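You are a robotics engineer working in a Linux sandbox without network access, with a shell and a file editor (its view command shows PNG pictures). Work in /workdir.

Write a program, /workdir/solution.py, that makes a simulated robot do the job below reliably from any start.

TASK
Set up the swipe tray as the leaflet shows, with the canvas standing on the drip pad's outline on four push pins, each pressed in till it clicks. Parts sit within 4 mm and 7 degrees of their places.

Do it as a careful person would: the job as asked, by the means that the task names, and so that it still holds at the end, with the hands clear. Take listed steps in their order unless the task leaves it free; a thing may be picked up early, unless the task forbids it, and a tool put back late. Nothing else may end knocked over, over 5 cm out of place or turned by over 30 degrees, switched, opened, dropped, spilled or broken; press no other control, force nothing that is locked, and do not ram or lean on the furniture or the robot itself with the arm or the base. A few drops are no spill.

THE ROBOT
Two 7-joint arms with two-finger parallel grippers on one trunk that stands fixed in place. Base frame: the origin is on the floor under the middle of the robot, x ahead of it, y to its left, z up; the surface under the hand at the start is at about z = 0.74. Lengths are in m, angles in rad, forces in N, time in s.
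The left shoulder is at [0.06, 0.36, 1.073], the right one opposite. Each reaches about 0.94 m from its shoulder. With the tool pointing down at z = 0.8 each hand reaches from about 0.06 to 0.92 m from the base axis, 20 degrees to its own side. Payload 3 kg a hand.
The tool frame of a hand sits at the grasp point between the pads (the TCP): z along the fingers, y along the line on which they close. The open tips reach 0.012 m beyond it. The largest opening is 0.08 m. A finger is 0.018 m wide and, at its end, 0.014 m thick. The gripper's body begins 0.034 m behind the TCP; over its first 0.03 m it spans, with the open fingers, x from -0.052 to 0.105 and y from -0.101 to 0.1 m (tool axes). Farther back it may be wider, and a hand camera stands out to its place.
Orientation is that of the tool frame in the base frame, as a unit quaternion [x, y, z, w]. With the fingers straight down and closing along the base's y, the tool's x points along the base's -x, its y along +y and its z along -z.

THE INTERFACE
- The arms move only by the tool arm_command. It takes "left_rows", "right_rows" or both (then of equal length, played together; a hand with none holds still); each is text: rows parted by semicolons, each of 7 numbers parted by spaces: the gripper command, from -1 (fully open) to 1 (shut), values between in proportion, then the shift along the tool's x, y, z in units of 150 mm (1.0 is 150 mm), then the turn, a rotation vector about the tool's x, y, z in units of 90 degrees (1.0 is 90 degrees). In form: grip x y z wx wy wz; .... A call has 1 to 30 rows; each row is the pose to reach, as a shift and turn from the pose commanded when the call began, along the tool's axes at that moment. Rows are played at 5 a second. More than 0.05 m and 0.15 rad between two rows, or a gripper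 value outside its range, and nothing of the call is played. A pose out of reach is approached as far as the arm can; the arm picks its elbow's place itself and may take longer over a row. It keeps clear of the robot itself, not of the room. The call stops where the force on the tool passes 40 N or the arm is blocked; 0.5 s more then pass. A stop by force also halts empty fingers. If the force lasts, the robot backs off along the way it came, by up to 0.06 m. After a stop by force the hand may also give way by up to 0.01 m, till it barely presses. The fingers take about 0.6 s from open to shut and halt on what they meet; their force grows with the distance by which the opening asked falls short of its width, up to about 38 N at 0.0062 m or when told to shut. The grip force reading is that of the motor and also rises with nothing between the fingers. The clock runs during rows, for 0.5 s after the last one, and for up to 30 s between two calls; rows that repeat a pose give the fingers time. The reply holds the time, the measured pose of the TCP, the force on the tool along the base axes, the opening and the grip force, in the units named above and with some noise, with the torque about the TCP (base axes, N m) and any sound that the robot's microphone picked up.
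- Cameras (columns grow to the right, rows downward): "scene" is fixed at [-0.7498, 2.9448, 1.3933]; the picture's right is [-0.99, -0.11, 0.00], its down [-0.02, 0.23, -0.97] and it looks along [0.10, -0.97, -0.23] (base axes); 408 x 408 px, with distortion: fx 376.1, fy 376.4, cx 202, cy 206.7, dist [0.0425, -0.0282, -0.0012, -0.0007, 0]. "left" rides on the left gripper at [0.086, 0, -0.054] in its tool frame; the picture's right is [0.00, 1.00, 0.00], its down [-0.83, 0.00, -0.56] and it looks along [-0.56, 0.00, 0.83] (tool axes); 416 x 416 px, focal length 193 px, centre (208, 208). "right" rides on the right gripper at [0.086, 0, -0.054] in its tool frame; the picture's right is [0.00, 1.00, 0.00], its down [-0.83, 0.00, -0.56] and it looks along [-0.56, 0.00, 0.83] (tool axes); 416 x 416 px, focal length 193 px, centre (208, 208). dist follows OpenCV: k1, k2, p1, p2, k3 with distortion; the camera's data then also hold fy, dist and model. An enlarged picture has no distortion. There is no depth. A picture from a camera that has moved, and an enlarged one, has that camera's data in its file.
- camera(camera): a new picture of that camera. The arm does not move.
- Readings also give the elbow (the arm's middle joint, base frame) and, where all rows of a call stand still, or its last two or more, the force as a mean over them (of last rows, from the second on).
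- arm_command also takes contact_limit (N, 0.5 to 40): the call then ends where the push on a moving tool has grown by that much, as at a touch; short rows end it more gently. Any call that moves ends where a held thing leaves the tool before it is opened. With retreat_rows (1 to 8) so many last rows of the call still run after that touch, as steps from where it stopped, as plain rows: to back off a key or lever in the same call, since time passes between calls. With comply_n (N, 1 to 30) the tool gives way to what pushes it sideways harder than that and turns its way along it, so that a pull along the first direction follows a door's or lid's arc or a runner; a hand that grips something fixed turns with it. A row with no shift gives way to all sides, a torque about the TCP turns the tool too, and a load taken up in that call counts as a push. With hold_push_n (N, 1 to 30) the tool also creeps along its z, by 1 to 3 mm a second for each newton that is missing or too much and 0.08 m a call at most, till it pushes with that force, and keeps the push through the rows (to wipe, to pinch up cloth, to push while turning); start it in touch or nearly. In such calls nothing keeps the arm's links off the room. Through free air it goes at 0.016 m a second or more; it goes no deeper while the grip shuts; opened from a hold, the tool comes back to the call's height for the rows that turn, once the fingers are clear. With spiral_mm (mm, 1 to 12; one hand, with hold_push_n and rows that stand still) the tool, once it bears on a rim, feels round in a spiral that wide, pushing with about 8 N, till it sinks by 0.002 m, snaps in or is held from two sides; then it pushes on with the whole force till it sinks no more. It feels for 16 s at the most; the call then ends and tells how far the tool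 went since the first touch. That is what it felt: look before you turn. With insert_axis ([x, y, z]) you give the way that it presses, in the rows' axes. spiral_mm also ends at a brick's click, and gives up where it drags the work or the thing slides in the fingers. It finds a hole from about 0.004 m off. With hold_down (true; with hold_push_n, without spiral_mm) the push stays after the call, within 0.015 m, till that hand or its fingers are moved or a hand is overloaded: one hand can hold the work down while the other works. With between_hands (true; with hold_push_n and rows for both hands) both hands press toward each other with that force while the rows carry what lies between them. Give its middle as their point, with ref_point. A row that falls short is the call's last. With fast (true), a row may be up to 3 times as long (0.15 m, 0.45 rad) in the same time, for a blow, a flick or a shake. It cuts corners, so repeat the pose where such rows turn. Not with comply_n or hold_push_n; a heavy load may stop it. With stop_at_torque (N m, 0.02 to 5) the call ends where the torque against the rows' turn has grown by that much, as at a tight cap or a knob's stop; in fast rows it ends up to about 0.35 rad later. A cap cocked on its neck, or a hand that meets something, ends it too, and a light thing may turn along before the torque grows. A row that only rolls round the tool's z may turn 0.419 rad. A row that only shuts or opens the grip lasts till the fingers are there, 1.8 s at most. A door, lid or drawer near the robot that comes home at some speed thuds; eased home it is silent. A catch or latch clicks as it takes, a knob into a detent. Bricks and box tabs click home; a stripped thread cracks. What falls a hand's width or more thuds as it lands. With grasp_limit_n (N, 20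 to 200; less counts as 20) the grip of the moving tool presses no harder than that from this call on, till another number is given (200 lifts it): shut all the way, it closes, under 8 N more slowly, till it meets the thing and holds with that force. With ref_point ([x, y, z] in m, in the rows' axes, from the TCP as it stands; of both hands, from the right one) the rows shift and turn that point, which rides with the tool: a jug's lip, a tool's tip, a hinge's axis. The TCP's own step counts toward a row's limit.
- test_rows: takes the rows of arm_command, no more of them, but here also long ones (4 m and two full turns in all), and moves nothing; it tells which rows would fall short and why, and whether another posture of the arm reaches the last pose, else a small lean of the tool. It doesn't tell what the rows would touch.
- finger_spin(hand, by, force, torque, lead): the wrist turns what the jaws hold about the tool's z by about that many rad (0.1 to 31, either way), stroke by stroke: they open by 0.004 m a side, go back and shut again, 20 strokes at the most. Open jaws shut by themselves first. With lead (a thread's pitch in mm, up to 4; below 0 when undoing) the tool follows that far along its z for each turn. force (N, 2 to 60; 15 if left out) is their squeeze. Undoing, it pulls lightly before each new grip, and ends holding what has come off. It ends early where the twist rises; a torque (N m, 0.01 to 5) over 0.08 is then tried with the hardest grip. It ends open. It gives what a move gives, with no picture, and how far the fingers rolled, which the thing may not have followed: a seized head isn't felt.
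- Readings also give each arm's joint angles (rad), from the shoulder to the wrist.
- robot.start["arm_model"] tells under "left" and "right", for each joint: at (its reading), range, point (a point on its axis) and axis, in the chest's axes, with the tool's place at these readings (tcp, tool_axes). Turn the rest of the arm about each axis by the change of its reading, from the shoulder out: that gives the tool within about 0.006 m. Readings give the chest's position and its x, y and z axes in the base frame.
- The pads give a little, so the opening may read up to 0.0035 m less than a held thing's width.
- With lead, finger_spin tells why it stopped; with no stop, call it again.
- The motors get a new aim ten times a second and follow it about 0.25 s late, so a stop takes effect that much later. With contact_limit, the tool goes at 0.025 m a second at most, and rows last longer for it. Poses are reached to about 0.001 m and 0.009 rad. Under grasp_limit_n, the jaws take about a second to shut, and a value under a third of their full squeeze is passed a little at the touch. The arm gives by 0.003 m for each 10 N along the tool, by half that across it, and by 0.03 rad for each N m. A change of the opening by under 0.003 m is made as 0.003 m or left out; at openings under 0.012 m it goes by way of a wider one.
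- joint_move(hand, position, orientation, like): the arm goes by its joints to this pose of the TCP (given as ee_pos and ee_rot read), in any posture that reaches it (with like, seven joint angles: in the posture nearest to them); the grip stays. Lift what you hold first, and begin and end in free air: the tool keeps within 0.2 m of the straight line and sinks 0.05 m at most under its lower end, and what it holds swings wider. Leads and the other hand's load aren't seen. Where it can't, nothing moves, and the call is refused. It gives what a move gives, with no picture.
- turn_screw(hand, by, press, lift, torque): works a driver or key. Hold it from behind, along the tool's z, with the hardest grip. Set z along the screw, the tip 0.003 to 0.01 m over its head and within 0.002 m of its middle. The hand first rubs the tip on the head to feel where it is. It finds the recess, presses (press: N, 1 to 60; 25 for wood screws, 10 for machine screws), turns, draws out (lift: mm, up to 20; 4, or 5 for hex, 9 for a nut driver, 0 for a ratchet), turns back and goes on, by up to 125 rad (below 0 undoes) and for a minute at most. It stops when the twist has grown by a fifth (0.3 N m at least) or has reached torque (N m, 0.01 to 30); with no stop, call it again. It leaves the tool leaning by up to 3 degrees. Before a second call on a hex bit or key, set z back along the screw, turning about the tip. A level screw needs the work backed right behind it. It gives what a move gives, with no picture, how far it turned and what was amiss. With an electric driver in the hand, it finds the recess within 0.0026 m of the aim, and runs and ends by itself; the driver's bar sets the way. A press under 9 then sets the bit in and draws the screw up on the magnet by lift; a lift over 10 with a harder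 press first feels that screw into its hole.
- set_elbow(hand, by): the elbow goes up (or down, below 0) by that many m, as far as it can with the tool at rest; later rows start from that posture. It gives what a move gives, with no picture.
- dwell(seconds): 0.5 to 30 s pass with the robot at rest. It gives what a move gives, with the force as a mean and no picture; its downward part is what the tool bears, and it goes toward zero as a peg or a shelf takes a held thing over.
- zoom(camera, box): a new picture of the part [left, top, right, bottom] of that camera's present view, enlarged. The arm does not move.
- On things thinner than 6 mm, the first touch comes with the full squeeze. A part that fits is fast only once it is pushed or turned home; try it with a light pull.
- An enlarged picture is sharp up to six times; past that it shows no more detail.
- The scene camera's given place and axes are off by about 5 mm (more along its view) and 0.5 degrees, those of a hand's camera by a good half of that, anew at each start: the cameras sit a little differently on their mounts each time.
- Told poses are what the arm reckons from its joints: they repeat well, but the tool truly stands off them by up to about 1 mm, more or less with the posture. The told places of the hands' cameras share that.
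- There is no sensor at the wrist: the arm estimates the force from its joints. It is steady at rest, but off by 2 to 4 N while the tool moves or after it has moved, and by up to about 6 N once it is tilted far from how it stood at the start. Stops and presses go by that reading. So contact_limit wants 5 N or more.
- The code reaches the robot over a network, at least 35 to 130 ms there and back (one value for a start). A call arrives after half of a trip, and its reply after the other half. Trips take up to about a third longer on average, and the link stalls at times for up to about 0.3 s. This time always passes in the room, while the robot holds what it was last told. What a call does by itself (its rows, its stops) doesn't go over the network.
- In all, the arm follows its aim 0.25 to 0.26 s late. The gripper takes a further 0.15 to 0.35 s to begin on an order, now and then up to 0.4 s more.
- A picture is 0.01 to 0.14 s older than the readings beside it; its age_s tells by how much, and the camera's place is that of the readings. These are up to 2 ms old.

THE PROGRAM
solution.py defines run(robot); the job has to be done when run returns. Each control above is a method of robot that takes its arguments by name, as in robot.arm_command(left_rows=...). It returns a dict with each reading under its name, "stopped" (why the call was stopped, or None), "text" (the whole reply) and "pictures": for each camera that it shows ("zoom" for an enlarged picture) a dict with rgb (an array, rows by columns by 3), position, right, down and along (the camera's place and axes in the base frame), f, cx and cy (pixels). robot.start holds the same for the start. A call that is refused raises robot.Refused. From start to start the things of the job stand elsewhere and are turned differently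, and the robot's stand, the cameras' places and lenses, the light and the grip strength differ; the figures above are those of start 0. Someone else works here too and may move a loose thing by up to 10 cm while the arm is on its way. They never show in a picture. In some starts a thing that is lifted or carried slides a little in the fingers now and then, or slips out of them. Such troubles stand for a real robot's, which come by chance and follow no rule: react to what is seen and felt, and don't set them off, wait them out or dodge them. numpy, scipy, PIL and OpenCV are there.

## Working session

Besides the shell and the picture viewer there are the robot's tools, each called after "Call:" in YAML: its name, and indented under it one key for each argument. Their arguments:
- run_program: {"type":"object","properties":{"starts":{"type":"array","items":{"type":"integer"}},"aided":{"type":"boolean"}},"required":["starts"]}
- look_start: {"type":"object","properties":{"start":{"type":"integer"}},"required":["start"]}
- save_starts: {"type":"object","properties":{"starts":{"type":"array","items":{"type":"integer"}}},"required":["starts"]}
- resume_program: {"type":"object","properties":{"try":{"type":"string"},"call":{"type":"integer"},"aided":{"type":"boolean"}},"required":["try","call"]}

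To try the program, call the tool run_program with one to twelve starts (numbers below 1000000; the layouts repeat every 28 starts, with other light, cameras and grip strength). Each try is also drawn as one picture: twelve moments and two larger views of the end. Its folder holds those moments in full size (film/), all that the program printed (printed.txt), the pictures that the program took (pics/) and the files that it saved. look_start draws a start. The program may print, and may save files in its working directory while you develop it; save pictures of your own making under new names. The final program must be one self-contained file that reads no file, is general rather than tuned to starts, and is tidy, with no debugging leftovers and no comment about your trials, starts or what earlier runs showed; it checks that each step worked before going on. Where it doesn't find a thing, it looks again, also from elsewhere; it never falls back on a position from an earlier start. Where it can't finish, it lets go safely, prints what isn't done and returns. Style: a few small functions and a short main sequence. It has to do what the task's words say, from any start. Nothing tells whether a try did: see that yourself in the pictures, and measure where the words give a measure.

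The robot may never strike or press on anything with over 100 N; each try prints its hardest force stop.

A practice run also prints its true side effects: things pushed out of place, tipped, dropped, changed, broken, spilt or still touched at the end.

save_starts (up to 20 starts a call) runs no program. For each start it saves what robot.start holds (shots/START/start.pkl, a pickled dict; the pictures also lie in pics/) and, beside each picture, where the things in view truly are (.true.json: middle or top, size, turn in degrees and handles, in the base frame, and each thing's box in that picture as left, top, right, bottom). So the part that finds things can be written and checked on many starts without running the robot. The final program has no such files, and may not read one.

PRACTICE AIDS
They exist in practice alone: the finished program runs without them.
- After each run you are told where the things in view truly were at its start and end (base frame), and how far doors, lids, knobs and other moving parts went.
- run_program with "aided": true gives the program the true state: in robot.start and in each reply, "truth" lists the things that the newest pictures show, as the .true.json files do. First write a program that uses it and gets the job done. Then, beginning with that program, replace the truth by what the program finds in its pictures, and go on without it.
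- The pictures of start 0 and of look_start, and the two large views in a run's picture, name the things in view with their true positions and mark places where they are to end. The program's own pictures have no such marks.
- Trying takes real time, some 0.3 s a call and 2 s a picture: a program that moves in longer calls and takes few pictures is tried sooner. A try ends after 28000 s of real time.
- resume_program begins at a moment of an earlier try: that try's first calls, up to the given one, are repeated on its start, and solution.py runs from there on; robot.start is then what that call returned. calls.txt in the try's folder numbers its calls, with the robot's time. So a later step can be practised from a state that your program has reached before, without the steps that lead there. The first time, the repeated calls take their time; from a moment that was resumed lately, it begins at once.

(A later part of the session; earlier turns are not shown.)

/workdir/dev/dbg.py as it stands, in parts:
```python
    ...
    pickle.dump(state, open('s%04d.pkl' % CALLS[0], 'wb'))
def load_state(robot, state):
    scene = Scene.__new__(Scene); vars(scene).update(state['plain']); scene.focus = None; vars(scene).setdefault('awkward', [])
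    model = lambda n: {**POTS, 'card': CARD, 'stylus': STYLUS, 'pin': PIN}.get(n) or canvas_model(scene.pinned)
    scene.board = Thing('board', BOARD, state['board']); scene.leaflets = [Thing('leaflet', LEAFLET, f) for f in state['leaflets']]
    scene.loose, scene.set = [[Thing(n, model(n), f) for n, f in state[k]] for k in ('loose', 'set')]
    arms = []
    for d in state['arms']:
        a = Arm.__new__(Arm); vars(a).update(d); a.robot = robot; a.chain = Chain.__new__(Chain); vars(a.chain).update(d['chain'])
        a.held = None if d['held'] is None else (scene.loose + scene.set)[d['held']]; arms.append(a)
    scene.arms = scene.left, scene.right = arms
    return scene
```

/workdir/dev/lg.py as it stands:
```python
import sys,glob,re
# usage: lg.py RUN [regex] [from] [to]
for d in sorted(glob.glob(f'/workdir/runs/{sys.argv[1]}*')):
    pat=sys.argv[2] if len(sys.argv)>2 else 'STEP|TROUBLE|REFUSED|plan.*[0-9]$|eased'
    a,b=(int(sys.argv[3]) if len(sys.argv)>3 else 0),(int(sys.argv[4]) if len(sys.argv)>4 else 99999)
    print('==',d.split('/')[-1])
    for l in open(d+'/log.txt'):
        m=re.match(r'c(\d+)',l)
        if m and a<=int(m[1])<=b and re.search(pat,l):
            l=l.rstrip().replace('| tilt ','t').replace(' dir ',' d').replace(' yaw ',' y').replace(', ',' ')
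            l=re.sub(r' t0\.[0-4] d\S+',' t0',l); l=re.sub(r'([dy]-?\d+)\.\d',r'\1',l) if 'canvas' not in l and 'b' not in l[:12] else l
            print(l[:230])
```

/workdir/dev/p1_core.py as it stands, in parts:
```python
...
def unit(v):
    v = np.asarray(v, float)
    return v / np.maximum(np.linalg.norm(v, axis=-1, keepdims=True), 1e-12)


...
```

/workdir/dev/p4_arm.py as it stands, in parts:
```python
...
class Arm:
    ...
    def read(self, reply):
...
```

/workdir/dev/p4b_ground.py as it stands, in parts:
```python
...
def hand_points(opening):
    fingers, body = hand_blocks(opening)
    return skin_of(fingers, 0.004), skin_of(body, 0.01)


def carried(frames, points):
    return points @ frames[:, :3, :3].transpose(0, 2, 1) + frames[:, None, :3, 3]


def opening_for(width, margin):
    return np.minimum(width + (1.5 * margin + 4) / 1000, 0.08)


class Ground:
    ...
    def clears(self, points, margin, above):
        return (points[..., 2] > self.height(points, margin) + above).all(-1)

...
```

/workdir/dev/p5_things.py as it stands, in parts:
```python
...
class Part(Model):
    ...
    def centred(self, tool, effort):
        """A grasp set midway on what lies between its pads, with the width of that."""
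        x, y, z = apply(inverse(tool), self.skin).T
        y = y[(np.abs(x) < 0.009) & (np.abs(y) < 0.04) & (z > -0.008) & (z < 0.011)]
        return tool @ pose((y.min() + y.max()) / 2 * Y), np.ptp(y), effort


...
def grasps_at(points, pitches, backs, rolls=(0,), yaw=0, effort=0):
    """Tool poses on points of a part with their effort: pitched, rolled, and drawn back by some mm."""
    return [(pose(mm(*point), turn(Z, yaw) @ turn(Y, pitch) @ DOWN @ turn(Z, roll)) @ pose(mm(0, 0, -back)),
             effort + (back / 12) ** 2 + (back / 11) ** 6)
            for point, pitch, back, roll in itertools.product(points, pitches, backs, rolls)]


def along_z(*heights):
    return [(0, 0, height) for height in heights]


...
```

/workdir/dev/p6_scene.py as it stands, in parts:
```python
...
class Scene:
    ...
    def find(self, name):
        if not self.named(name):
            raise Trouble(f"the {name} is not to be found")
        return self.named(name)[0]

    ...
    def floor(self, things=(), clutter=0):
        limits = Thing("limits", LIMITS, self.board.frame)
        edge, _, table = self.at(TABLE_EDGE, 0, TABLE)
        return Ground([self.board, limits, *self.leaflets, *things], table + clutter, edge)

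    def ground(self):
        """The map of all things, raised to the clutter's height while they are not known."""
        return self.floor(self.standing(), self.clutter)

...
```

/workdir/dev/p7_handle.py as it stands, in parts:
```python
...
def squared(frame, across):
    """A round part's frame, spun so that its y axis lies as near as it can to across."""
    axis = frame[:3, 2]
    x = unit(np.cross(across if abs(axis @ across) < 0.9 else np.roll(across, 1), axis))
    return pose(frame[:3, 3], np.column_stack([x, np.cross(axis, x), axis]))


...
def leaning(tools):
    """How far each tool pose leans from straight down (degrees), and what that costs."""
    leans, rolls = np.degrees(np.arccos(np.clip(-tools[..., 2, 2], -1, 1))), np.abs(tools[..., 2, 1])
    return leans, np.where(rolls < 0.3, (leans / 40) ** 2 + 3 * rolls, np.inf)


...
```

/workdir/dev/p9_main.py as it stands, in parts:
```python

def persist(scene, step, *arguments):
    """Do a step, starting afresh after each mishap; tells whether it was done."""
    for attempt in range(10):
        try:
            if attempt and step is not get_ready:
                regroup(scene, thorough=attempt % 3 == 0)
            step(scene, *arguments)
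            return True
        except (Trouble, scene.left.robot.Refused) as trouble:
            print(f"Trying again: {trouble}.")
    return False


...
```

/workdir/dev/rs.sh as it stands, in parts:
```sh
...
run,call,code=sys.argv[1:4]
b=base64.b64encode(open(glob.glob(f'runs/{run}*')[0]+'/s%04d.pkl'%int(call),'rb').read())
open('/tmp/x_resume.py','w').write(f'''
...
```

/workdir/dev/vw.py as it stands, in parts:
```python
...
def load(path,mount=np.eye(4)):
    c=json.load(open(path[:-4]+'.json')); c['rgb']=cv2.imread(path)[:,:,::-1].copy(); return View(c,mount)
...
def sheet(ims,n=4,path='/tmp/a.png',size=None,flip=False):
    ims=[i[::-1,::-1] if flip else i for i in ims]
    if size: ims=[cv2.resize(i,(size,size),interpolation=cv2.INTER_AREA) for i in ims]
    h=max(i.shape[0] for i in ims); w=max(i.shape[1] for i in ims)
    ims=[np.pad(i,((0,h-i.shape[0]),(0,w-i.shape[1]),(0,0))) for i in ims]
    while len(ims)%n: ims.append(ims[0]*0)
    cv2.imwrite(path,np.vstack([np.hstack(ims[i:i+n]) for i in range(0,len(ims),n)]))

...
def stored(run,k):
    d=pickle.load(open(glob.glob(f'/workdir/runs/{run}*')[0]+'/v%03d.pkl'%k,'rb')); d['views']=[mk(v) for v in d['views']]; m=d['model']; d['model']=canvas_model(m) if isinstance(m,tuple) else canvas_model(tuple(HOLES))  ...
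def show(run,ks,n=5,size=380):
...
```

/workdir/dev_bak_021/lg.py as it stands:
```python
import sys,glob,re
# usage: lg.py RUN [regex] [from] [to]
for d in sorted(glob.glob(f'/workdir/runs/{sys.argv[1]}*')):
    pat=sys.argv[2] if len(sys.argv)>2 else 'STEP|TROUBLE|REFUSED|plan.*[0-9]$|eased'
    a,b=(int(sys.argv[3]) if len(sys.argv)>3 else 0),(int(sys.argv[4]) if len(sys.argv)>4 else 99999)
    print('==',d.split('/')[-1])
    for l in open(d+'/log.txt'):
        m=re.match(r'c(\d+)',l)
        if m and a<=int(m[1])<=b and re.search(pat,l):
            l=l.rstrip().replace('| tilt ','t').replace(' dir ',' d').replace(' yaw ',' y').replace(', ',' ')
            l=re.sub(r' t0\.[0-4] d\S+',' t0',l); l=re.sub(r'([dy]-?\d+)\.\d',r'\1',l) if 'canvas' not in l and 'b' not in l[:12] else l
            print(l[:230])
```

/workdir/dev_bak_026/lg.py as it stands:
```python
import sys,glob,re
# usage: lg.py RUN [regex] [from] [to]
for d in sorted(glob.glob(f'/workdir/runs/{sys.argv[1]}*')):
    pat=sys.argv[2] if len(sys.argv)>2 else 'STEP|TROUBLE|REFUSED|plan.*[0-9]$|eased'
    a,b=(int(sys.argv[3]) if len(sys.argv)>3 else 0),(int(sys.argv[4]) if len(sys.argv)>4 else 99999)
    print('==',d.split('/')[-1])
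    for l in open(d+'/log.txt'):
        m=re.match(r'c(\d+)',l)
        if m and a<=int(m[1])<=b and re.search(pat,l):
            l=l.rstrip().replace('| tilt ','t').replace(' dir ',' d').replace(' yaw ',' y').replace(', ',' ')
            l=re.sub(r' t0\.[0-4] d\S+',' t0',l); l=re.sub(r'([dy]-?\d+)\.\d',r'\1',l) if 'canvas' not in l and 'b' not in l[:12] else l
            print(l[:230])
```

```bash
cd /workdir && f(){ python3 dev/lg.py $1 "$2" $3 $4 | sed 's/np.float64//g' | cut -c1-${5:-170}; }; f 027_start10 '.' 40 125 | grep -v "survey\|found.*pot\|plan" | head -50
```

```text
== 027_start10
c44 inspect canvas [540.1 319.6 757.4 t0 y179.8] 0.6882 [2.8 4.9 -0.4] [] ERR [0.1 -0.4 0.4] [-2.6 -5.3 0.8] tilt 0/0.1/0.0 #9
c48 confirm [539.7 319.8 757.4 t0 y179] 0.5809 [-0.5 0.2 -0.0] #10
c50 gripped left canvas [500.9 382.5 765.6 t179.9 d89.7 y179.4] [-39.9 -62.5 8.0 t179.9 d11.4 y-0.4] 0.03 0.0247 8
c51 carry 36 [786.9 812.5 769.7 790.4]
c53 board [527.4 15.8 753.1 t0 y-0.1] 0.7405 0.7404 [0.2 1.0 0.0] #11
c55 in hand canvas [-39.4 -62.0 8.3 t179.2 d9.5 y0.1] 0.7116 0.7116 [0.5 0.5 0.3] 0.7576 0.0247 ERR [-0.4 -1.6 -0.6] [-0.9 -2.1 -0.3] tilt 1/1.2/0.7 #12
c56 over [527.2 14.8 761.6 t0 y89] [589.6 54.2 791.2 t179.4 d112 y89] 8
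c58 down [0.0 0.0 0.0] [-0.2 -0.3 0.1] [-1.3 1.1 0.4]
c64 inspect canvas [527.2 15.2 761.1 t0 y89.8] 0.6476 [0.2 0.7 -0.6] [] ERR [0.2 -0.8 0.1] [-0.1 -1.4 0.7] tilt 0/0.3/0.1 #13
c68 inspect pin [763.1 134.7 751.3 t94.0 d-106 y16] 0.6466 [-1.6 0.1 -5.8] [] ERR [-0.5 -0.5 -0.4] [2.3 -7.4 1.3] tilt 94/94.0/41.0 #14
c72 confirm [762.8 134.9 751.3 t94.0 d-105 y74] 0.6643 [-0.3 0.1 -0.0] #15
c74 gripped left pin [758.3 134.2 760.9 t175.9 d75 y-165] [-4.5 -1.3 9.7 t90.1 d-59 y-114] 0.03061 0.0283 2
c75 carry 19 [780.8 796.6 770.7 780.8]
c77 board [527.3 15.8 753.1 t0 y-0.1] 0.6856 0.6856 [0.1 1.0 0.0] #16
c78 in hand pin [-9.0 0.1 9.7 t90.8 d-86 y-5] 0.3245 0.6508 [-4.6 1.4 0.0] 27.06 0.0226 ERR [-1.2 -0.8 -0.7] [-2.2 -3.7 -0.8] tilt 94/93.3/94.4 #17
c78 carry 7 [779.8 780.6 769.6 779.7]
c79 INJECTED DROP pin [638.7 297.3 772.0 t93.5 d-61 y28]
c80 TROUBLE injected drop play:2008 < carry:759 < deliver:1526 < lay_off:1587 < advance:1607 < install:1617 < pin_canvas:1693 < persist:1986
c86 board [527.5 14.5 753.1 t0 y-0.1] 0.6457 0.6456 [0.3 -0.3 -0.0] #18
c92 found pin 0 [617.1 285.9 760.8 t180.0 d0 y180] 0.5731
c92 STEP pin_canvas 1 1 45.47
c96 inspect canvas [527.4 15.5 760.8 t0 y89.8] 0.6695 [0.2 0.3 -0.4] [] ERR [0.4 -0.5 -0.2] [0.2 -0.8 0.1] tilt 0/0.2/0.3 #20
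c100 inspect pin [731.1 248.1 760.0 t95.0 d172 y7] 0.6106 [-1.3 1.8 -1.1] [] ERR [0.0 -0.6 -0.6] [1.3 -1.7 0.4] tilt 94/95.0/94.0 #21
c104 confirm [731.1 248.2 760.0 t95.0 d172 y-7] 0.6335 [0.1 0.1 -0.0] #22
c106 gripped left pin [720.8 249.6 766.1 t165.0 d-7 y172] [-8.4 -0.1 8.6 t100.0 d0 y0] 0.02208 0.0209 2
c107 carry 23 [786.6 800.0 778.1 788.2]
c108 INJECTED DROP pin [529.0 315.0 776.6 t41.3 d120 y120]
c109 TROUBLE injected drop play:2008 < carry:759 < deliver:1526 < lay_off:1587 < advance:1607 < install:1617 < pin_canvas:1693 < persist:1986
c115 board [527.4 14.9 753.1 t0 y-0.2] 0.6614 0.6613 [0.2 0.1 -0.0] #23
```

View /workdir/runs/027_start10/film.png

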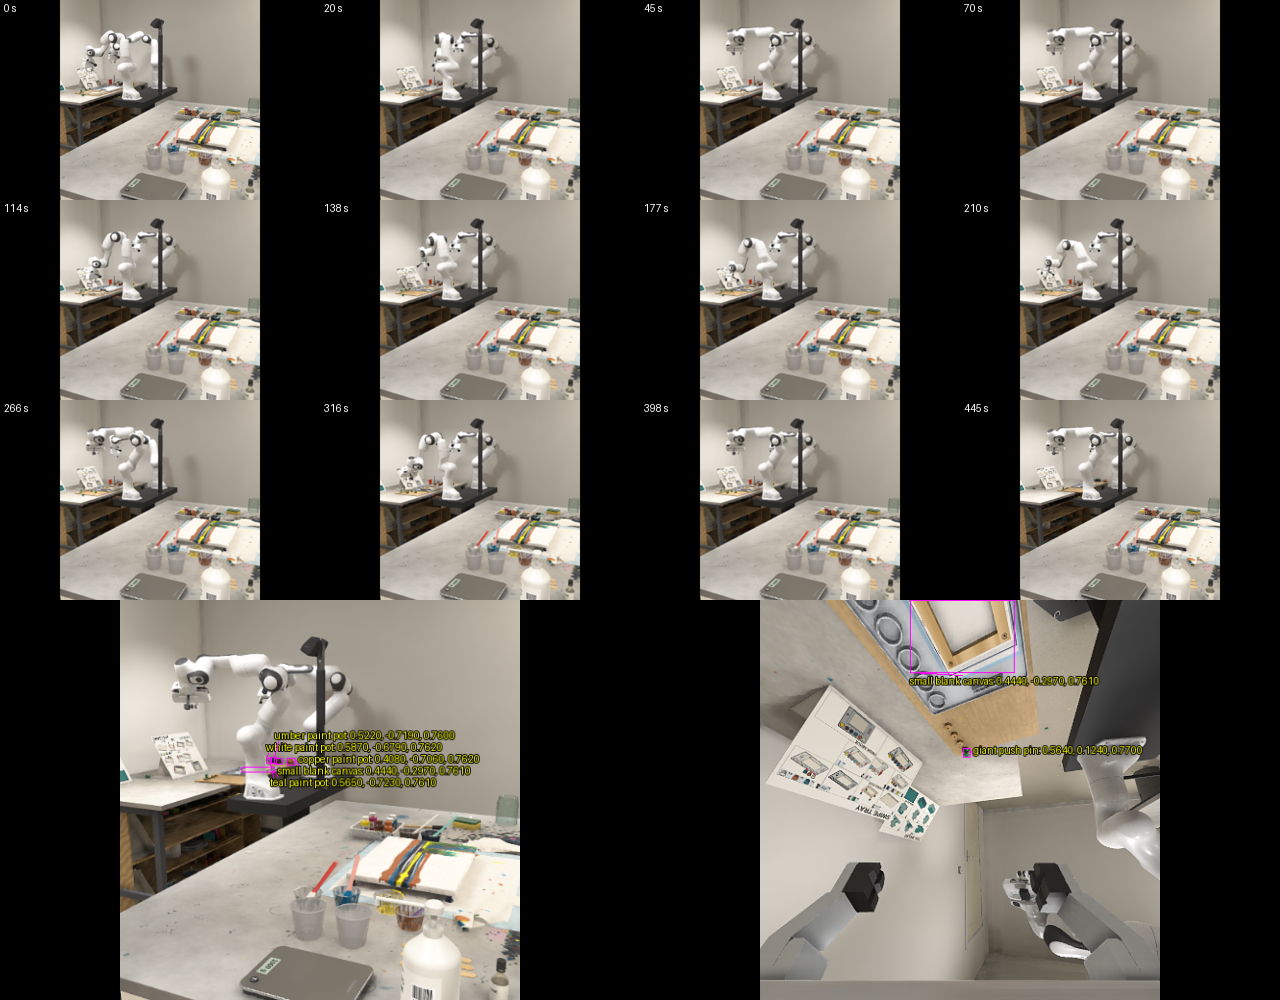

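```bash
cd /workdir && f(){ python3 dev/lg.py $1 "$2" $3 $4 | sed 's/np.float64//g' | cut -c1-${5:-170}; }; f 027_start10 '.' 116 175 | grep -v "survey\|found.*pot" | head -40; sed -n 128,165p runs/027_start10/calls.txt | tr '\n' ';'
```

```text
== 027_start10
c134 found pin 2 [523.5 321.9 760.8 t180.0 d0 y180] 0.5276
c134 STEP pin_canvas 1 2 56.86
c139 inspect canvas [527.0 15.1 760.9 t0.7 d-11.7 y89.7] 0.6007 [-0.4 -0.5 0.1] [] ERR [-0.0 -0.9 -0.1] [0.4 -0.5 -0.2] tilt 0/0.7/0.2 #27
c143 inspect pin [577.7 486.8 750.6 t93.7 d-25 y-166] 0.6082 [0.1 -0.7 -1.4] [] ERR [0.2 -0.0 -1.1] [9.2 -3.2 0.4] tilt 94/93.7/94.0 #28
c143 plan pin 0 left inf
c143 plan pin 0 right inf
c143 plan pin 1 left 3.869
c147 confirm [577.2 486.8 750.6 t93.7 d-25 y154] 0.7006 [-0.4 -0.0 0.0] #29
c149 gripped left pin [588.4 482.0 756.3 t156.7 d154 y154] [8.5 -0.3 9.9 t109.6 d-179 y-179] 0.02208 0.0209 2
c150 carry 19 [769.0 789.0 778.9 789.0]
c151 INJECTED DROP pin [582.4 371.0 776.7 t40.9 d-30 y-29]
c152 TROUBLE injected drop play:2008 < carry:759 < deliver:1526 < lay_off:1587 < advance:1607 < install:1617 < pin_canvas:1693 < persist:1986
c158 board [527.5 14.9 753.1 t0 y-0.2] 0.6608 0.6607 [0.3 0.1 -0.0] #30
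c164 found canvas 0 [525.9 14.7 761.6 t0 y90.0] 0.4453 [645.8 -246.8 757.8 t0 y180.0] 0.2626
128 263.0 s joint_move;129 265.8 s joint_move;130 265.9 s zoom;131 268.6 s joint_move;132 268.8 s zoom;133 272.9 s joint_move;134 273.1 s zoom;135 277.7 s joint_move;136 279.9 s joint_move;137 280.0 s zoom;138 283.7 s joint_move;139 283.8 s zoom;140 289.4 s joint_move;141 289.5 s zoom;142 294.1 s joint_move;143 294.2 s zoom;144 299.4 s joint_move;145 300.2 s arm_command;146 301.6 s arm_command;147 301.7 s zoom;148 304.5 s arm_command;149 305.8 s arm_command;150 308.4 s arm_command;151 310.8 s arm_command;152 311.8 s arm_command;153 312.9 s dwell;154 313.9 s arm_command;155 315.0 s dwell;156 316.3 s arm_command;157 319.7 s joint_move;158 319.8 s zoom;159 321.4 s joint_move;160 321.5 s zoom;161 324.1 s joint_move;162 324.2 s zoom;163 328.2 s joint_move;164 328.4 s zoom;165 335.3 s joint_move;
```

```bash
cd /workdir && f(){ python3 dev/lg.py $1 "$2" $3 $4 | sed 's/np.float64//g' | cut -c1-${5:-170}; }; f 027_start10 '.' 165 220 | grep -v "survey" | head -40; sed -n 166,220p runs/027_start10/calls.txt | tr '\n' ';'
```

```text
== 027_start10
c177 found pin 2 [685.5 383.1 773.6 t180.0 d0 y180] 0.9044 [617.1 285.9 760.8 t180.0 d0 y180] 0.566 [599.1 375.9 760.8 t180.0 d0 y180] 0.5514 [523.5 321.9 760.8 t180.0 d0
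c177 found white pot 0 [641.2 -245.7 771.8 t0 y0] 0.9266 [572.8 -90.9 774.6 t80.0 d40 y40] 0.6413
c177 found copper pot 0 [558.4 -245.7 771.8 t0 y0] 0.9151 [706.0 -260.1 787.6 t0 y0] 0.5924
c177 found teal pot 0 [641.2 -342.9 771.8 t0 y0] 0.9313
c183 found navy pot 0 [447.8 -263.5 771.8 t0 y0] 0.8983
c183 found umber pot 0 [572.8 -339.3 771.8 t0 y0] 0.9164 [608.8 -342.9 770.8 t80.0 d-100 y-100] 0.5003
c189 found yellow pot 0 [429.6 -377.5 771.8 t0 y0] 0.9271 [559.2 -244.3 771.8 t0 y0] 0.4249
c189 found card 0 [716.7 -250.5 787.3 t0 y-0] 0.9569 [752.2 -267.6 743.5 t88.0 d-110 y-110] 0.3294
c189 found stylus 0 [714.5 -346.5 814.3 t0 y-0] 0.6389
c189 STEP pin_canvas 1 3 89.22
c194 inspect canvas [526.9 15.1 761.0 t0.7 d-5.1 y89.7] 0.6006 [0.9 0.5 -0.6] [] ERR [-0.1 -0.9 0.0] [-1.1 -1.3 0.6] tilt 0/0.7/0.0 #36
c198 inspect pin [686.8 384.5 773.1 t0 y-15] 0.6881 [1.3 1.5 -0.5] [0.3] ERR [-0.2 -0.5 -0.9] [-1.5 -1.9 9.6] tilt 0/0.4/180.0 #37
c198 plan pin 0 left 1.309
c202 confirm [686.5 384.9 773.1 t0 y0] 0.7758 [-0.3 0.4 -0.0] #38
c204 gripped left pin [685.8 384.5 781.6 t179.6 d41 y150] [-0.9 0.5 8.5 t179.9 d167 y150] 0.02208 0.0209 4
c205 carry 31 [789.4 809.1 788.8 809.1]
c207 board [433.0 -22.1 753.1 t0 y2.3] 0.2304 0.01888 [-94.2 -36.9 0.0] #39
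c208     arm_command ['heard: thud']
c209     joint_move ['heard: thud']
c210 board [675.4 59.7 753.1 t0 y5.8] 0.04928 0.008207 [148.2 44.9 -0.0] #40
c211     joint_move ['heard: thud thud thud' 'stopped (left hand): the held thing left the tool; the commanded pose ']
c211 SLIP pin [583.9 53.7 1188.7 t3.7 d-11 y6] [583.5 53.5 1197.2 t176.3 d168 y156]
c211 TROUBLE the pin has slipped out read:599 < swing:636 < travel:719 < go:691 < glance:1134 < spot_board:1149 < follow_board:1158 < deliver:1529 < lay_off:1587 < advanc
c214     dwell ['heard: thud thud']
c214 TROUBLE the left arm finds no free way travel:716 < go:691 < glance:1134 < spot_board:1149 < follow_board:1158 < regroup:1852 < persist:1983
c216 TROUBLE the left arm finds no free way travel:716 < go:691 < glance:1134 < spot_board:1149 < follow_board:1158 < regroup:1852 < persist:1983
166 335.5 s zoom;167 338.1 s joint_move;168 338.2 s zoom;169 342.4 s joint_move;170 342.5 s zoom;171 348.4 s joint_move;172 351.2 s joint_move;173 351.3 s zoom;174 354.0 s joint_move;175 354.1 s zoom;176 358.3 s joint_move;177 358.4 s zoom;178 372.5 s joint_move;179 372.6 s zoom;180 375.3 s joint_move;181 375.4 s zoom;182 379.5 s joint_move;183 379.6 s zoom;184 384.2 s joint_move;185 384.3 s zoom;186 387.1 s joint_move;187 387.2 s zoom;188 391.4 s joint_move;189 391.6 s zoom;190 397.8 s joint_move;191 400.2 s joint_move;192 400.3 s zoom;193 404.0 s joint_move;194 404.1 s zoom;195 408.8 s joint_move;196 408.9 s zoom;197 412.6 s joint_move;198 412.7 s zoom;199 416.0 s joint_move;200 416.8 s arm_command;201 417.6 s arm_command;202 417.8 s zoom;203 420.6 s arm_command;204 421.9 s arm_command;205 423.5 s arm_command;206 427.3 s arm_command;207 427.4 s zoom;208 428.8 s arm_command;209 431.1 s joint_move;210 431.2 s zoom;211 433.3 s joint_move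;212 434.4 s dwell;213 435.4 s arm_command;214 436.5 s dwell;215 438.2 s dwell;216 439.4 s dwell;217 441.2 s arm_command;218 444.2 s joint_move;219 445.0 s arm_command;
```

```bash
cd /workdir && cat dev/p[0-9]*.py dev/dbg.py > solution.py && cat >> solution.py <<'E'
def run(robot):
    r = robot.start
    def show(r): print(np.round(np.array(r['left_ee_pos'])*1000,1), np.round(r['left_wrist_force'],1), np.round(r['left_wrist_torque'],2), r['left_grip_width'], [l for l in r['text'].split('\n') if 'heard' in l or 'stopped' in l])
    show(r)
    for k in range(14):
        show(robot.arm_command(left_rows='1 0 0 %.4f 0 0 0' % (-0.003/0.15)))
    r = robot.camera(camera='right')
    r = robot.camera(camera='left')
E
```

```text
(no output)
```

Call:
resume_program:
  try: "027_start10"
  call: 204
  aided: true

```text
start 10: the program ran to its end; ended at 434 s after 16 calls; force stops 0; side effects: sw pin2 is still touched; picture: runs/028_start10/film.png
truly, at the start (base frame, m): small blank canvas middle [0.54, 0.32, 0.757], turned 0.0 degrees; white paint pot middle [0.64, -0.245, 0.771], turned -90.0 degrees; copper paint pot middle [0.555, -0.245, 0.771], turned -90.0 degrees; teal paint pot middle [0.64, -0.34, 0.771], turned -90.0 degrees; navy paint pot middle [0.446, -0.26, 0.771], turned -64.0 degrees; umber paint pot middle [0.57, -0.337, 0.771], turned 83.0 degrees; yellow paint pot middle [0.426, -0.376, 0.771], turned -123.0 degrees; swipe card middle [0.717, -0.25, 0.787], turned 0.0 degrees; dotting stylus middle [0.715, -0.346, 0.814], turned -90.0 degrees; giant push pin middle [0.736, 0.248, 0.761], turned -111.0 degrees; giant push pin middle [0.573, 0.489, 0.752], turned -129.0 degrees; giant push pin middle [0.687, 0.385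, 0.768], turned -123.0 degrees; giant push pin middle [0.765, 0.14, 0.752], turned -19.0 degrees; swipe tray middle [0.57, 0.015, 0.773], turned -90.0 degrees; swipe board middle [0.585, 0.015, 0.767], turned -90.0 degrees; swipe tray leaflet middle [0.902, -0.031, 0.873], turned -85.0 degrees
truly, at the end (base frame, m): small blank canvas middle [0.527, 0.014, 0.783], turned -90.0 degrees; white paint pot middle [0.64, -0.247, 0.779], turned -90.0 degrees; copper paint pot middle [0.555, -0.247, 0.779], turned -90.0 degrees; teal paint pot middle [0.64, -0.342, 0.774], turned -90.0 degrees; navy paint pot middle [0.446, -0.262, 0.779], turned -64.0 degrees; umber paint pot middle [0.57, -0.339, 0.774], turned 83.0 degrees; yellow paint pot middle [0.426, -0.378, 0.772], turned -123.0 degrees; swipe card middle [0.717, -0.253, 0.795], turned 0.0 degrees; dotting stylus middle [0.715, -0.35, 0.816], turned -90.0 degrees; giant push pin middle [0.451, 0.294, 0.797], turned -177.0 degrees; giant push pin middle [0.642, 0.217, 0.793], turned 129.0 degrees; giant push pin middle [0.686, 0.383, 0.81], turned -123.0 degrees; mini painting middle [0.73, 0.35, 0.571], turned -180.0 degrees; mini painting middle [0.73, 0.26, 0.571], turned -90.0 degrees; swipe board middle [0.585, 0.013, 0.788], turned -90.0 degrees; swipe tray middle [0.57, 0.013, 0.795], turned -90.0 degrees
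[685.7 384.6 781.7] [1.2 1.5 0.7] [-0.21  0.35  0.17] 0.0209 []
[685.5 384.6 781.7] [ 3.5  1.4 -5.5] [-0.2   0.3   0.16] 0.0209 []
[685.6 384.3 782.9] [  0.7   1.2 -11.9] [0.01 0.42 0.19] 0.0209 []
[685.6 384.4 786.1] [  1.4   1.6 -13. ] [0.16 0.34 0.14] 0.0209 []
[685.5 384.1 794.8] [  0.7  -0.9 -13.5] [0.01 0.32 0.  ] 0.0209 []
[686.  383.9 795.9] [  2.3  -1.7 -13.3] [0.14 0.34 0.12] 0.0209 []
[685.9 383.7 799. ] [  2.8  -1.8 -12.4] [0.27 0.44 0.06] 0.0209 []
[685.8 383.6 802.3] [  1.3  -1.8 -11.6] [0.1  0.25 0.11] 0.0209 []
[686.  383.3 805.1] [ -0.3  -2.9 -11.8] [-0.05  0.13 -0.02] 0.0209 []
[685.8 383.2 807.9] [  0.   -3.7 -12.8] [-0.02  0.22  0.09] 0.0209 []
[686.  383.1 810.8] [ -0.7  -3.7 -13. ] [ 0.01  0.07 -0.12] 0.0209 []
[685.6 383.1 814.3] [ -1.4  -3.7 -13. ] [0.14 0.1  0.08] 0.0209 []
[685.8 382.8 816.9] [ -2.2  -4.5 -12.1] [0.11 0.14 0.09] 0.0209 []
[686.3 382.8 819.5] [ -2.6  -3.8 -12. ] [0.09 0.1  0.07] 0.0209 []
[686.4 382.4 823.7] [ -2.9  -3.7 -12.5] [0.07 0.13 0.07] 0.0209 []
```

```bash
cd /workdir && f(){ python3 dev/lg.py $1 "$2" $3 $4 | sed 's/np.float64//g; s/ [a-z_]*:[0-9]* <.*//; s/\[\] ERR/E/' | cut -c1-${5:-170}; }; for s in 12 14 15 16; do f 027_start$s 'INJ.*pot|SLIP.*pot|inspect white|found white|TROUBLE.*(pot|hand|arm)|plan white.*[0-9]$' 0 9999 165| grep -v injected | head -13; done
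```

```text
== 027_start12
c40 found white pot 0 [588.7 -344.5 771.8 t0 y0] 0.9403 [412.3 -186.1 774.5 t80.0 d180 y180] 0.6575
c100 TROUBLE the left hand was held up
c125 found white pot 0 [592.3 -344.5 771.8 t0 y0] 0.9434 [408.7 -178.9 774.5 t80.0 d180 y180] 0.6658
c153 TROUBLE the left hand was held up
c403 found white pot 0 [592.3 -344.5 771.8 t0 y0] 0.9389 [412.3 -207.7 774.5 t80.0 d180 y180] 0.6328
c744 inspect white pot [590.2 -344.6 771.0 t0 y-25] 0.7254 [-2.0 -0.2 -0.8] E [0.2 0.4 0.0] [2.3 0.5 0.8] tilt 0/0.2/0.0 #146
c752 SLIP white pot [636.3 -65.7 800.9 t0.6 d40 y-31] [636.5 -66.2 820.4 t179.6 d-102 y-61]
c752 TROUBLE the white pot has slipped out
c780 found white pot 2 [660.1 -127.3 786.5 t80.0 d160 y160] 0.6946 [408.7 -196.9 774.5 t80.0 d180 y180] 0.6729
c784 inspect white pot [647.2 -123.7 788.5 t13.7 d-22 y-33] 0.7173 [-12.8 3.6 2.0] E [-0.8 0.3 -0.5] [12.1 -3.3 -2.5] tilt 14/13.7/80.0 #152
c792 INJECTED DROP white pot [642.1 -85.9 803.9 t10.8 d-22 y-21]
c805 found white pot 0 [660.1 -80.5 786.5 t80.0 d160 y160] 0.7353 [418.9 13.1 815.0 t80.0 d180 y180] 0.6213
== 027_start14
c40 found white pot 0 [463.8 -289.6 772.0 t0 y0] 0.9312 [334.2 -160.0 772.0 t180.0 d0 y180] 0.7397
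c291 found white pot 0 [464.4 -288.4 772.0 t0 y0] 0.9798 [298.8 -288.4 761.9 t80.0 d-80 y-80] 0.7457
c630 inspect white pot [465.1 -289.0 771.1 t0 y34] 0.7371 [0.7 -0.6 -0.9] E [-0.9 -0.0 0.1] [-1.6 0.6 1.0] tilt 0/0.3/0.0 #124
c638 INJECTED DROP white pot [530.4 -102.6 800.5 t3.8 d139 y-33]
c653 found white pot 0 [571.2 -100.0 770.9 t80.0 d-20 y-20] 0.9522 [358.8 4.4 774.7 t80.0 d180 y180] 0.6448
c657 inspect white pot [571.9 -99.9 769.8 t80.5 d-24 y-65] 0.5415 [0.7 0.1 -1.1] E [-1.1 0.1 -0.2] [-1.8 -0.0 0.9] tilt 80/80.5/80.0 #128
c657 TROUBLE the white pot cannot be gripped where it lies
c669 found white pot 0 [571.2 -100.0 770.9 t80.0 d-20 y-20] 0.95 [362.4 4.4 774.7 t80.0 d180 y180] 0.6409
c673 inspect white pot [572.0 -100.0 769.9 t80.5 d-24 y-64] 0.5538 [0.7 -0.0 -1.0] E [-1.0 -0.0 -0.1] [-1.8 -0.0 0.9] tilt 80/80.5/80.0 #131
c673 TROUBLE the white pot cannot be gripped where it lies
c685 found white pot 0 [571.2 -100.0 770.9 t80.0 d-20 y-20] 0.964 [308.4 -154.0 761.9 t80.0 d-60 y-60] 0.6967
c713 inspect white pot [572.3 -99.8 769.4 t80.3 d-23 y-66] 0.5596 [1.1 0.2 -1.5] E [-0.7 0.2 -0.6] [-1.8 -0.0 0.9] tilt 80/80.3/80.0 #138
== 027_start15
c46 found white pot 0 [688.6 -294.8 771.5 t0 y0] 0.9521 [508.6 -143.6 774.2 t80.0 d180 y180] 0.6405
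c372 inspect white pot [690.2 -294.8 770.8 t0 y-11] 0.7294 [1.7 0.0 -0.6] E [0.2 0.2 -0.2] [-1.4 0.2 0.5] tilt 0/0.1/0.0 #74
c380 INJECTED DROP white pot [738.0 -121.5 801.3 t0.9 d105 y21]
c408 found white pot 2 [511.9 -144.8 774.2 t80.0 d180 y180] 0.6811 [584.2 -154.4 774.2 t80.0 d-40 y-40] 0.6806
c412 inspect white pot [509.6 -146.2 767.4 t68.4 d-179 y-178] 0.3651 [-2.3 -1.4 -6.8] E [-206.4 -20.2 -12.6] [-204.1 -18.8 -5.8] tilt 52/68.4/80.0 #80
c412 TROUBLE the white pot is not where it was
c436 found white pot 2 [584.2 -154.4 774.2 t80.0 d-40 y-40] 0.6812 [498.5 -127.0 775.3 t0 y0] 0.6379
c440 inspect white pot [551.1 -160.3 796.2 t133.1 d-39 y-143] 0.21 [-33.1 -5.9 22.0] E [-164.9 -34.3 16.2] [-131.8 -28.4 -5.8] tilt 52/133.1/80.0 #85
c440 TROUBLE the white pot is not where it was
c464 found white pot 2 [634.6 -158.0 774.2 t80.0 d100 y100] 0.6558 [559.0 -158.0 774.2 t80.0 d-20 y-20] 0.6462
c487 inspect white pot [665.0 -154.2 789.3 t71.6 d32 y117] 0.2896 [30.5 3.8 15.0] E [-51.0 -28.2 9.3] [-81.4 -32.0 -5.8] tilt 52/71.6/80.0 #93
c487 TROUBLE the white pot is not where it was
== 027_start16
c40 found white pot 0 [591.1 -296.2 771.2 t0 y0] 0.9421 [396.7 -303.4 771.2 t180.0 d0 y180] 0.6301
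c196 found white pot 0 [591.1 -296.2 771.2 t0 y0] 0.9487 [407.5 -155.8 774.0 t80.0 d180 y180] 0.6466
c523 inspect white pot [590.1 -295.0 771.4 t0 y17] 0.7219 [-1.0 1.1 0.2] E [0.1 -0.0 0.4] [1.1 -1.2 0.2] tilt 0/0.0/0.0 #103
c531 INJECTED DROP white pot [610.3 -218.2 800.9 t0 y-11]
c546 found white pot 0 [634.4 -254.2 770.2 t80.0 d-100 y-100] 0.8855 [407.6 -146.2 774.0 t80.0 d180 y180] 0.65
c550 inspect white pot [634.8 -252.7 770.6 t80.2 d-98 y-96] 0.6058 [0.4 1.5 0.5] E [-0.2 0.3 -0.4] [-0.6 -1.2 -0.8] tilt 80/80.2/80.0 #107
c550 TROUBLE the white pot is not where it was
c568 found white pot 1 [634.3 -253.0 770.2 t80.0 d-100 y-100] 0.7239 [407.5 -145.0 774.0 t80.0 d180 y180] 0.668
c572 inspect white pot [634.7 -253.0 770.6 t79.5 d-98 y-115] 0.5697 [0.4 -0.0 0.4] E [-0.3 -0.0 -0.4] [-0.7 0.0 -0.8] tilt 80/79.5/80.0 #111
c572 TROUBLE the white pot cannot be gripped where it lies
c584 found white pot 0 [634.4 -254.2 770.2 t80.0 d-100 y-100] 0.7547 [407.6 -146.2 774.0 t80.0 d180 y180] 0.6733
c612 inspect white pot [634.8 -252.9 770.1 t79.3 d-98 y-162] 0.5675 [0.5 1.3 -0.1] E [-0.2 0.1 -0.9] [-0.6 -1.2 -0.8] tilt 80/79.3/80.0 #118
```

```bash
cd /workdir && f(){ python3 dev/lg.py $1 "$2" $3 $4 | sed 's/np.float64//g; s/ [a-z_]*:[0-9]* <.*//; s/\[\] ERR/E/' | cut -c1-${5:-170}; }; f 027_start12 'INJ|SLIP|inspect white|found white|TROUBLE' 805 900 165 | head -9; f 027_start11 'INJ.*card|SLIP.*card|inspect card|found card|TROUBLE.*card' 0 9999 165 | head -9;  python3 dev/lg.py 027_start12 'held up|gripped|carry' 85 155; python3 - <<'E'
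from dev.vw import *
def last(run,pat,i=0): return [int(l.split('#')[-1]) for l in open(f'runs/{run}/log.txt') if pat in l and '#' in l][i]
ims=[]
for run,k in (('027_start12',last('027_start12','inspect white',-1)),('027_start14',128),('027_start16',107),('027_start11',last('027_start11','inspect card',-1))):
    d=stored(run,k); ims+=[big(v,d['model'],d['frame'],2) for v in d['views']]
d=stored('027_start15',last('027_start15','survey (75, -150)',0) if 0 else 77)
print(d['args'])
ims+=[cv2.resize(bgr(v),None,fx=2,fy=2) for v in d['views'][:2]]
sheet(ims,5,size=380,flip=True)
E
```

```text
== 027_start12
c805 found white pot 0 [660.1 -80.5 786.5 t80.0 d160 y160] 0.7353 [418.9 13.1 815.0 t80.0 d180 y180] 0.6213
c809 inspect white pot [650.9 -76.5 782.3 t75.3 d68 y33] 0.6327 [-9.1 3.9 -4.2] E [-0.1 0.5 0.3] [9.1 -3.5 4.5] tilt 75/75.3/80.0 #156
c817 INJECTED DROP white pot [502.5 -51.3 835.0 t69.0 d151 y-136]
c818 TROUBLE injected drop
c837 found white pot 1 [531.1 -164.5 815.1 t180.0 d0 y180] 0.7406 [498.7 -207.7 774.5 t80.0 d-160 y-160] 0.6724
c860 inspect white pot [548.6 -145.7 823.9 t81.9 d16 y22] 0.2667 [17.6 18.8 8.8] E [48.6 -15.7 7.9] [31.1 -34.5 -0.9] tilt 79/81.9/180.0 #164
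c860 TROUBLE the white pot is not where it was
c884 found white pot 2 [516.7 -178.9 814.2 t80.0 d20 y20] 0.711 [498.4 -129.7 814.4 t80.0 d-160 y-160] 0.6823
== 027_start11
c39 found card 0 [668.1 -298.4 787.0 t0 y0] 0.9944 [708.2 -298.3 743.2 t88.0 d-100 y-100] 0.279
c320 found card 0 [668.1 -298.4 787.0 t0 y0] 0.9878 [708.2 -298.3 743.2 t88.0 d-100 y-100] 0.2873
c518 found card 0 [668.1 -298.4 787.0 t0 y0] 0.9935 [708.2 -298.3 743.2 t88.0 d-100 y-100] 0.2837
c904 inspect card [667.6 -298.8 787.3 t1.7 d-14 y-0] 0.6081 [-0.5 -0.4 0.2] [0.61 0.4 0.35 0.29 0.32 0.26 0.28] ERR [0.6 1.2 0.3] [1.1 1.6 0.0] tilt 3/1.7/0.0 #181
c912 INJECTED DROP card [526.0 -264.4 815.9 t2.3 d4 y26]
c926 found card 0 [562.0 -262.9 752.2 t88.0 d30 y30] 0.7756
c930 inspect card [561.5 -264.8 760.0 t86.8 d30 y106] 0.6547 [-0.5 -1.9 7.8] E [-0.5 0.2 0.0] [0.0 2.1 -7.8] tilt 87/86.8/88.0 #185
c930 TROUBLE the card cannot be gripped where it lies
== 027_start12
c100 TROUBLE the left hand was held up reach:772 < pick:1508 < advance:1606 < install:1617 < lay_canvas:1629 < pin_canvas:1687 < persist:1986
c153 TROUBLE the left hand was held up reach:772 < pick:1508 < advance:1606 < install:1617 < lay_canvas:1629 < pin_canvas:1687 < persist:1986
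['survey', '(75, -150)', '[577.1 -34.5 752.8 | tilt 0.0 dir 157.9 yaw 0.1]']
```

View /tmp/a.png

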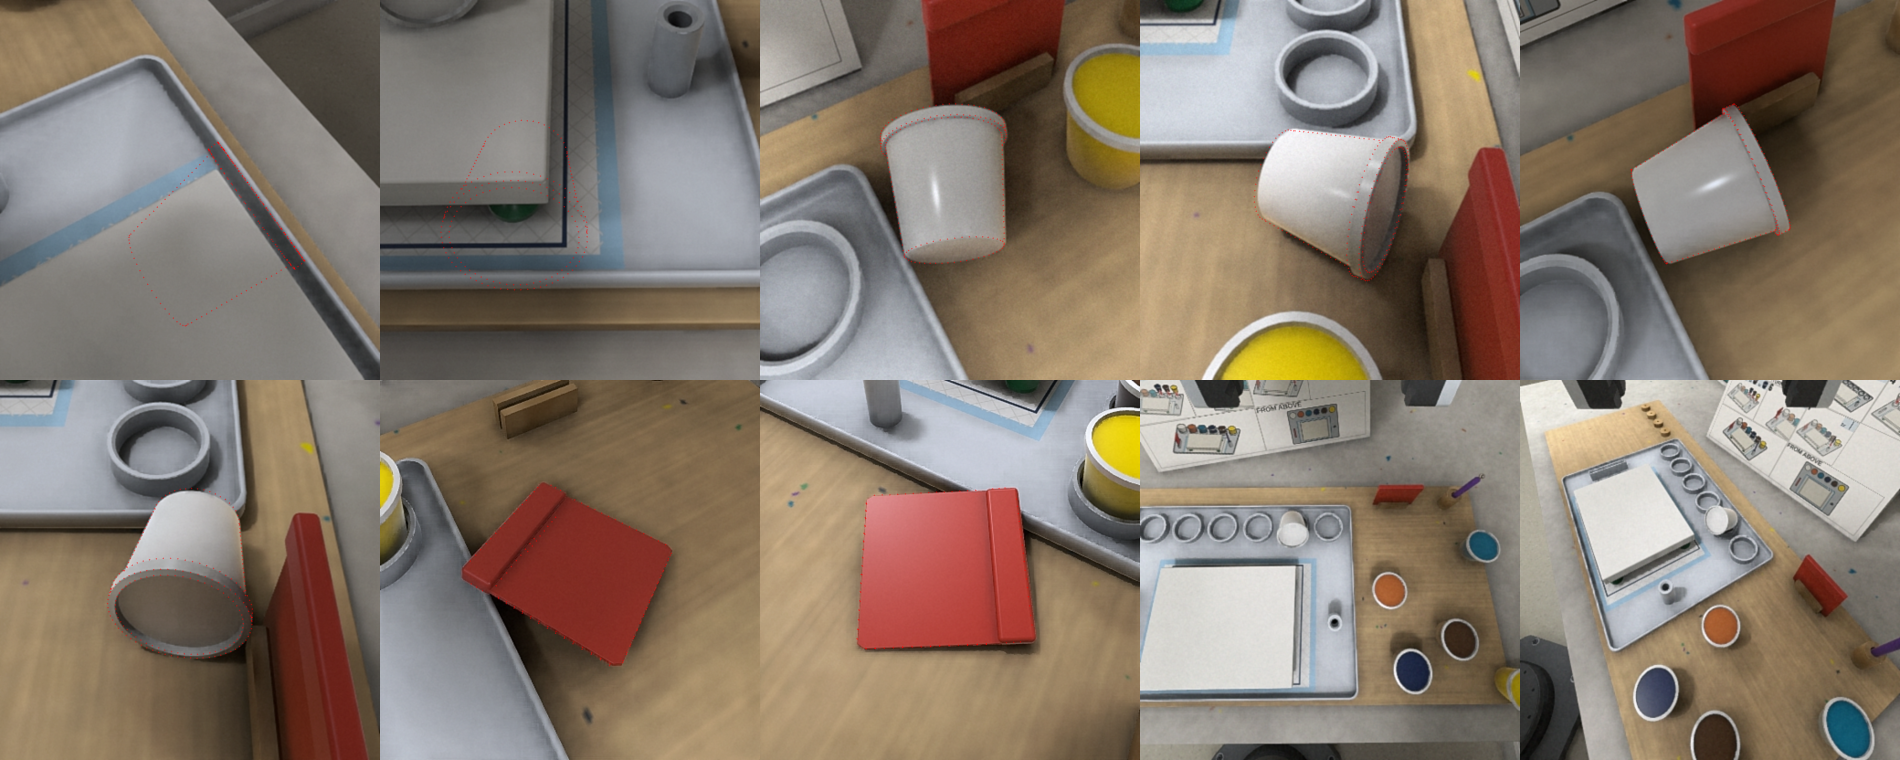

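```bash
cd /workdir && cat > dev/st.py <<'E'
"""saved states offline"""
from dev.vw import *
import dev.vw as W
_src=open('/workdir/dev/dbg.py').read(); exec(_src[_src.index('def load_state'):_src.index('def persist')],vars(W))
def state(run,call=None,step=None):
    d=glob.glob(f'/workdir/runs/{run}*')[0]
    if step: call=[int(l.split()[0][1:]) for l in open(d+'/log.txt') if 'STEP '+step in l][0]
    return W.load_state(None,pickle.load(open(d+'/s%04d.pkl'%call,'rb')))
def why(ground,tools,widths):
    fingers,body=hand_points(0); sides=np.sign(fingers[:,1:2])/2
    leans,c=leaning(tools); ok=np.isfinite(c)&(leans<70); tools,widths=tools[ok],widths[ok]
    spread=opening_for(widths,2)[:,None]*tools[:,:3,1]
    f=ground.clears(carried(tools,fingers)+sides*spread[:,None],2,0.0015); b=ground.clears(carried(tools,body),4,0.004)
    return len(tools),int(f.sum()),int(b.sum()),int((f&b).sum())
E
python3 - <<'E'
from dev.st import *
for run,k,step,name in (('027_start14',128,'put_in white pot 1','white pot'),('027_start16',107,'put_in white pot 1','white pot'),('027_start11',185,'put_in card 1','card')):
    S=state(run,step=step); t=S.find(name); t.frame=stored(run,k)['frame']; m=t.model
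    if m.round: t.frame=squared(t.frame,unit(np.cross(Z,t.frame[:3,2])))
    g=S.ground()
    T=(t.frame@m.spins[:,None]@m.grasps).reshape(-1,4,4); w=np.tile(m.widths,len(m.spins))
    print(run,why(g,T,w),'self only',why(S.floor([t]),T,w))
    if m.round: G=grasps_at(along_z(-12,0,12,20),range(30,151,10),(0,5,8,10),(0,-15,15,-30,30,90,180,165,195,150,210,270))
    else: G=grasps_at(along_z(29,15,0,-15,-30),(*range(30, 91, 10), *range(-90, -29, 10)),(7,9,10,11),(0,180))
    T,w,_=map(np.array,zip(*[m.centred(*x) for x in G])); T=(t.frame@m.spins[:,None]@T).reshape(-1,4,4); w=np.tile(w,len(m.spins))
    print('   rich',why(g,T,w))
E
```

```text
Traceback (most recent call last):
  File "<stdin>", line 1, in <module>
  File "/workdir/dev/st.py", line 4, in <module>
    _src=open('/workdir/dev/dbg.py').read(); exec(_src[_src.index('def load_state'):_src.index('def persist')],vars(W))
                                                                                    ~~~~~~~~~~^^^^^^^^^^^^^^^
ValueError: substring not found
```

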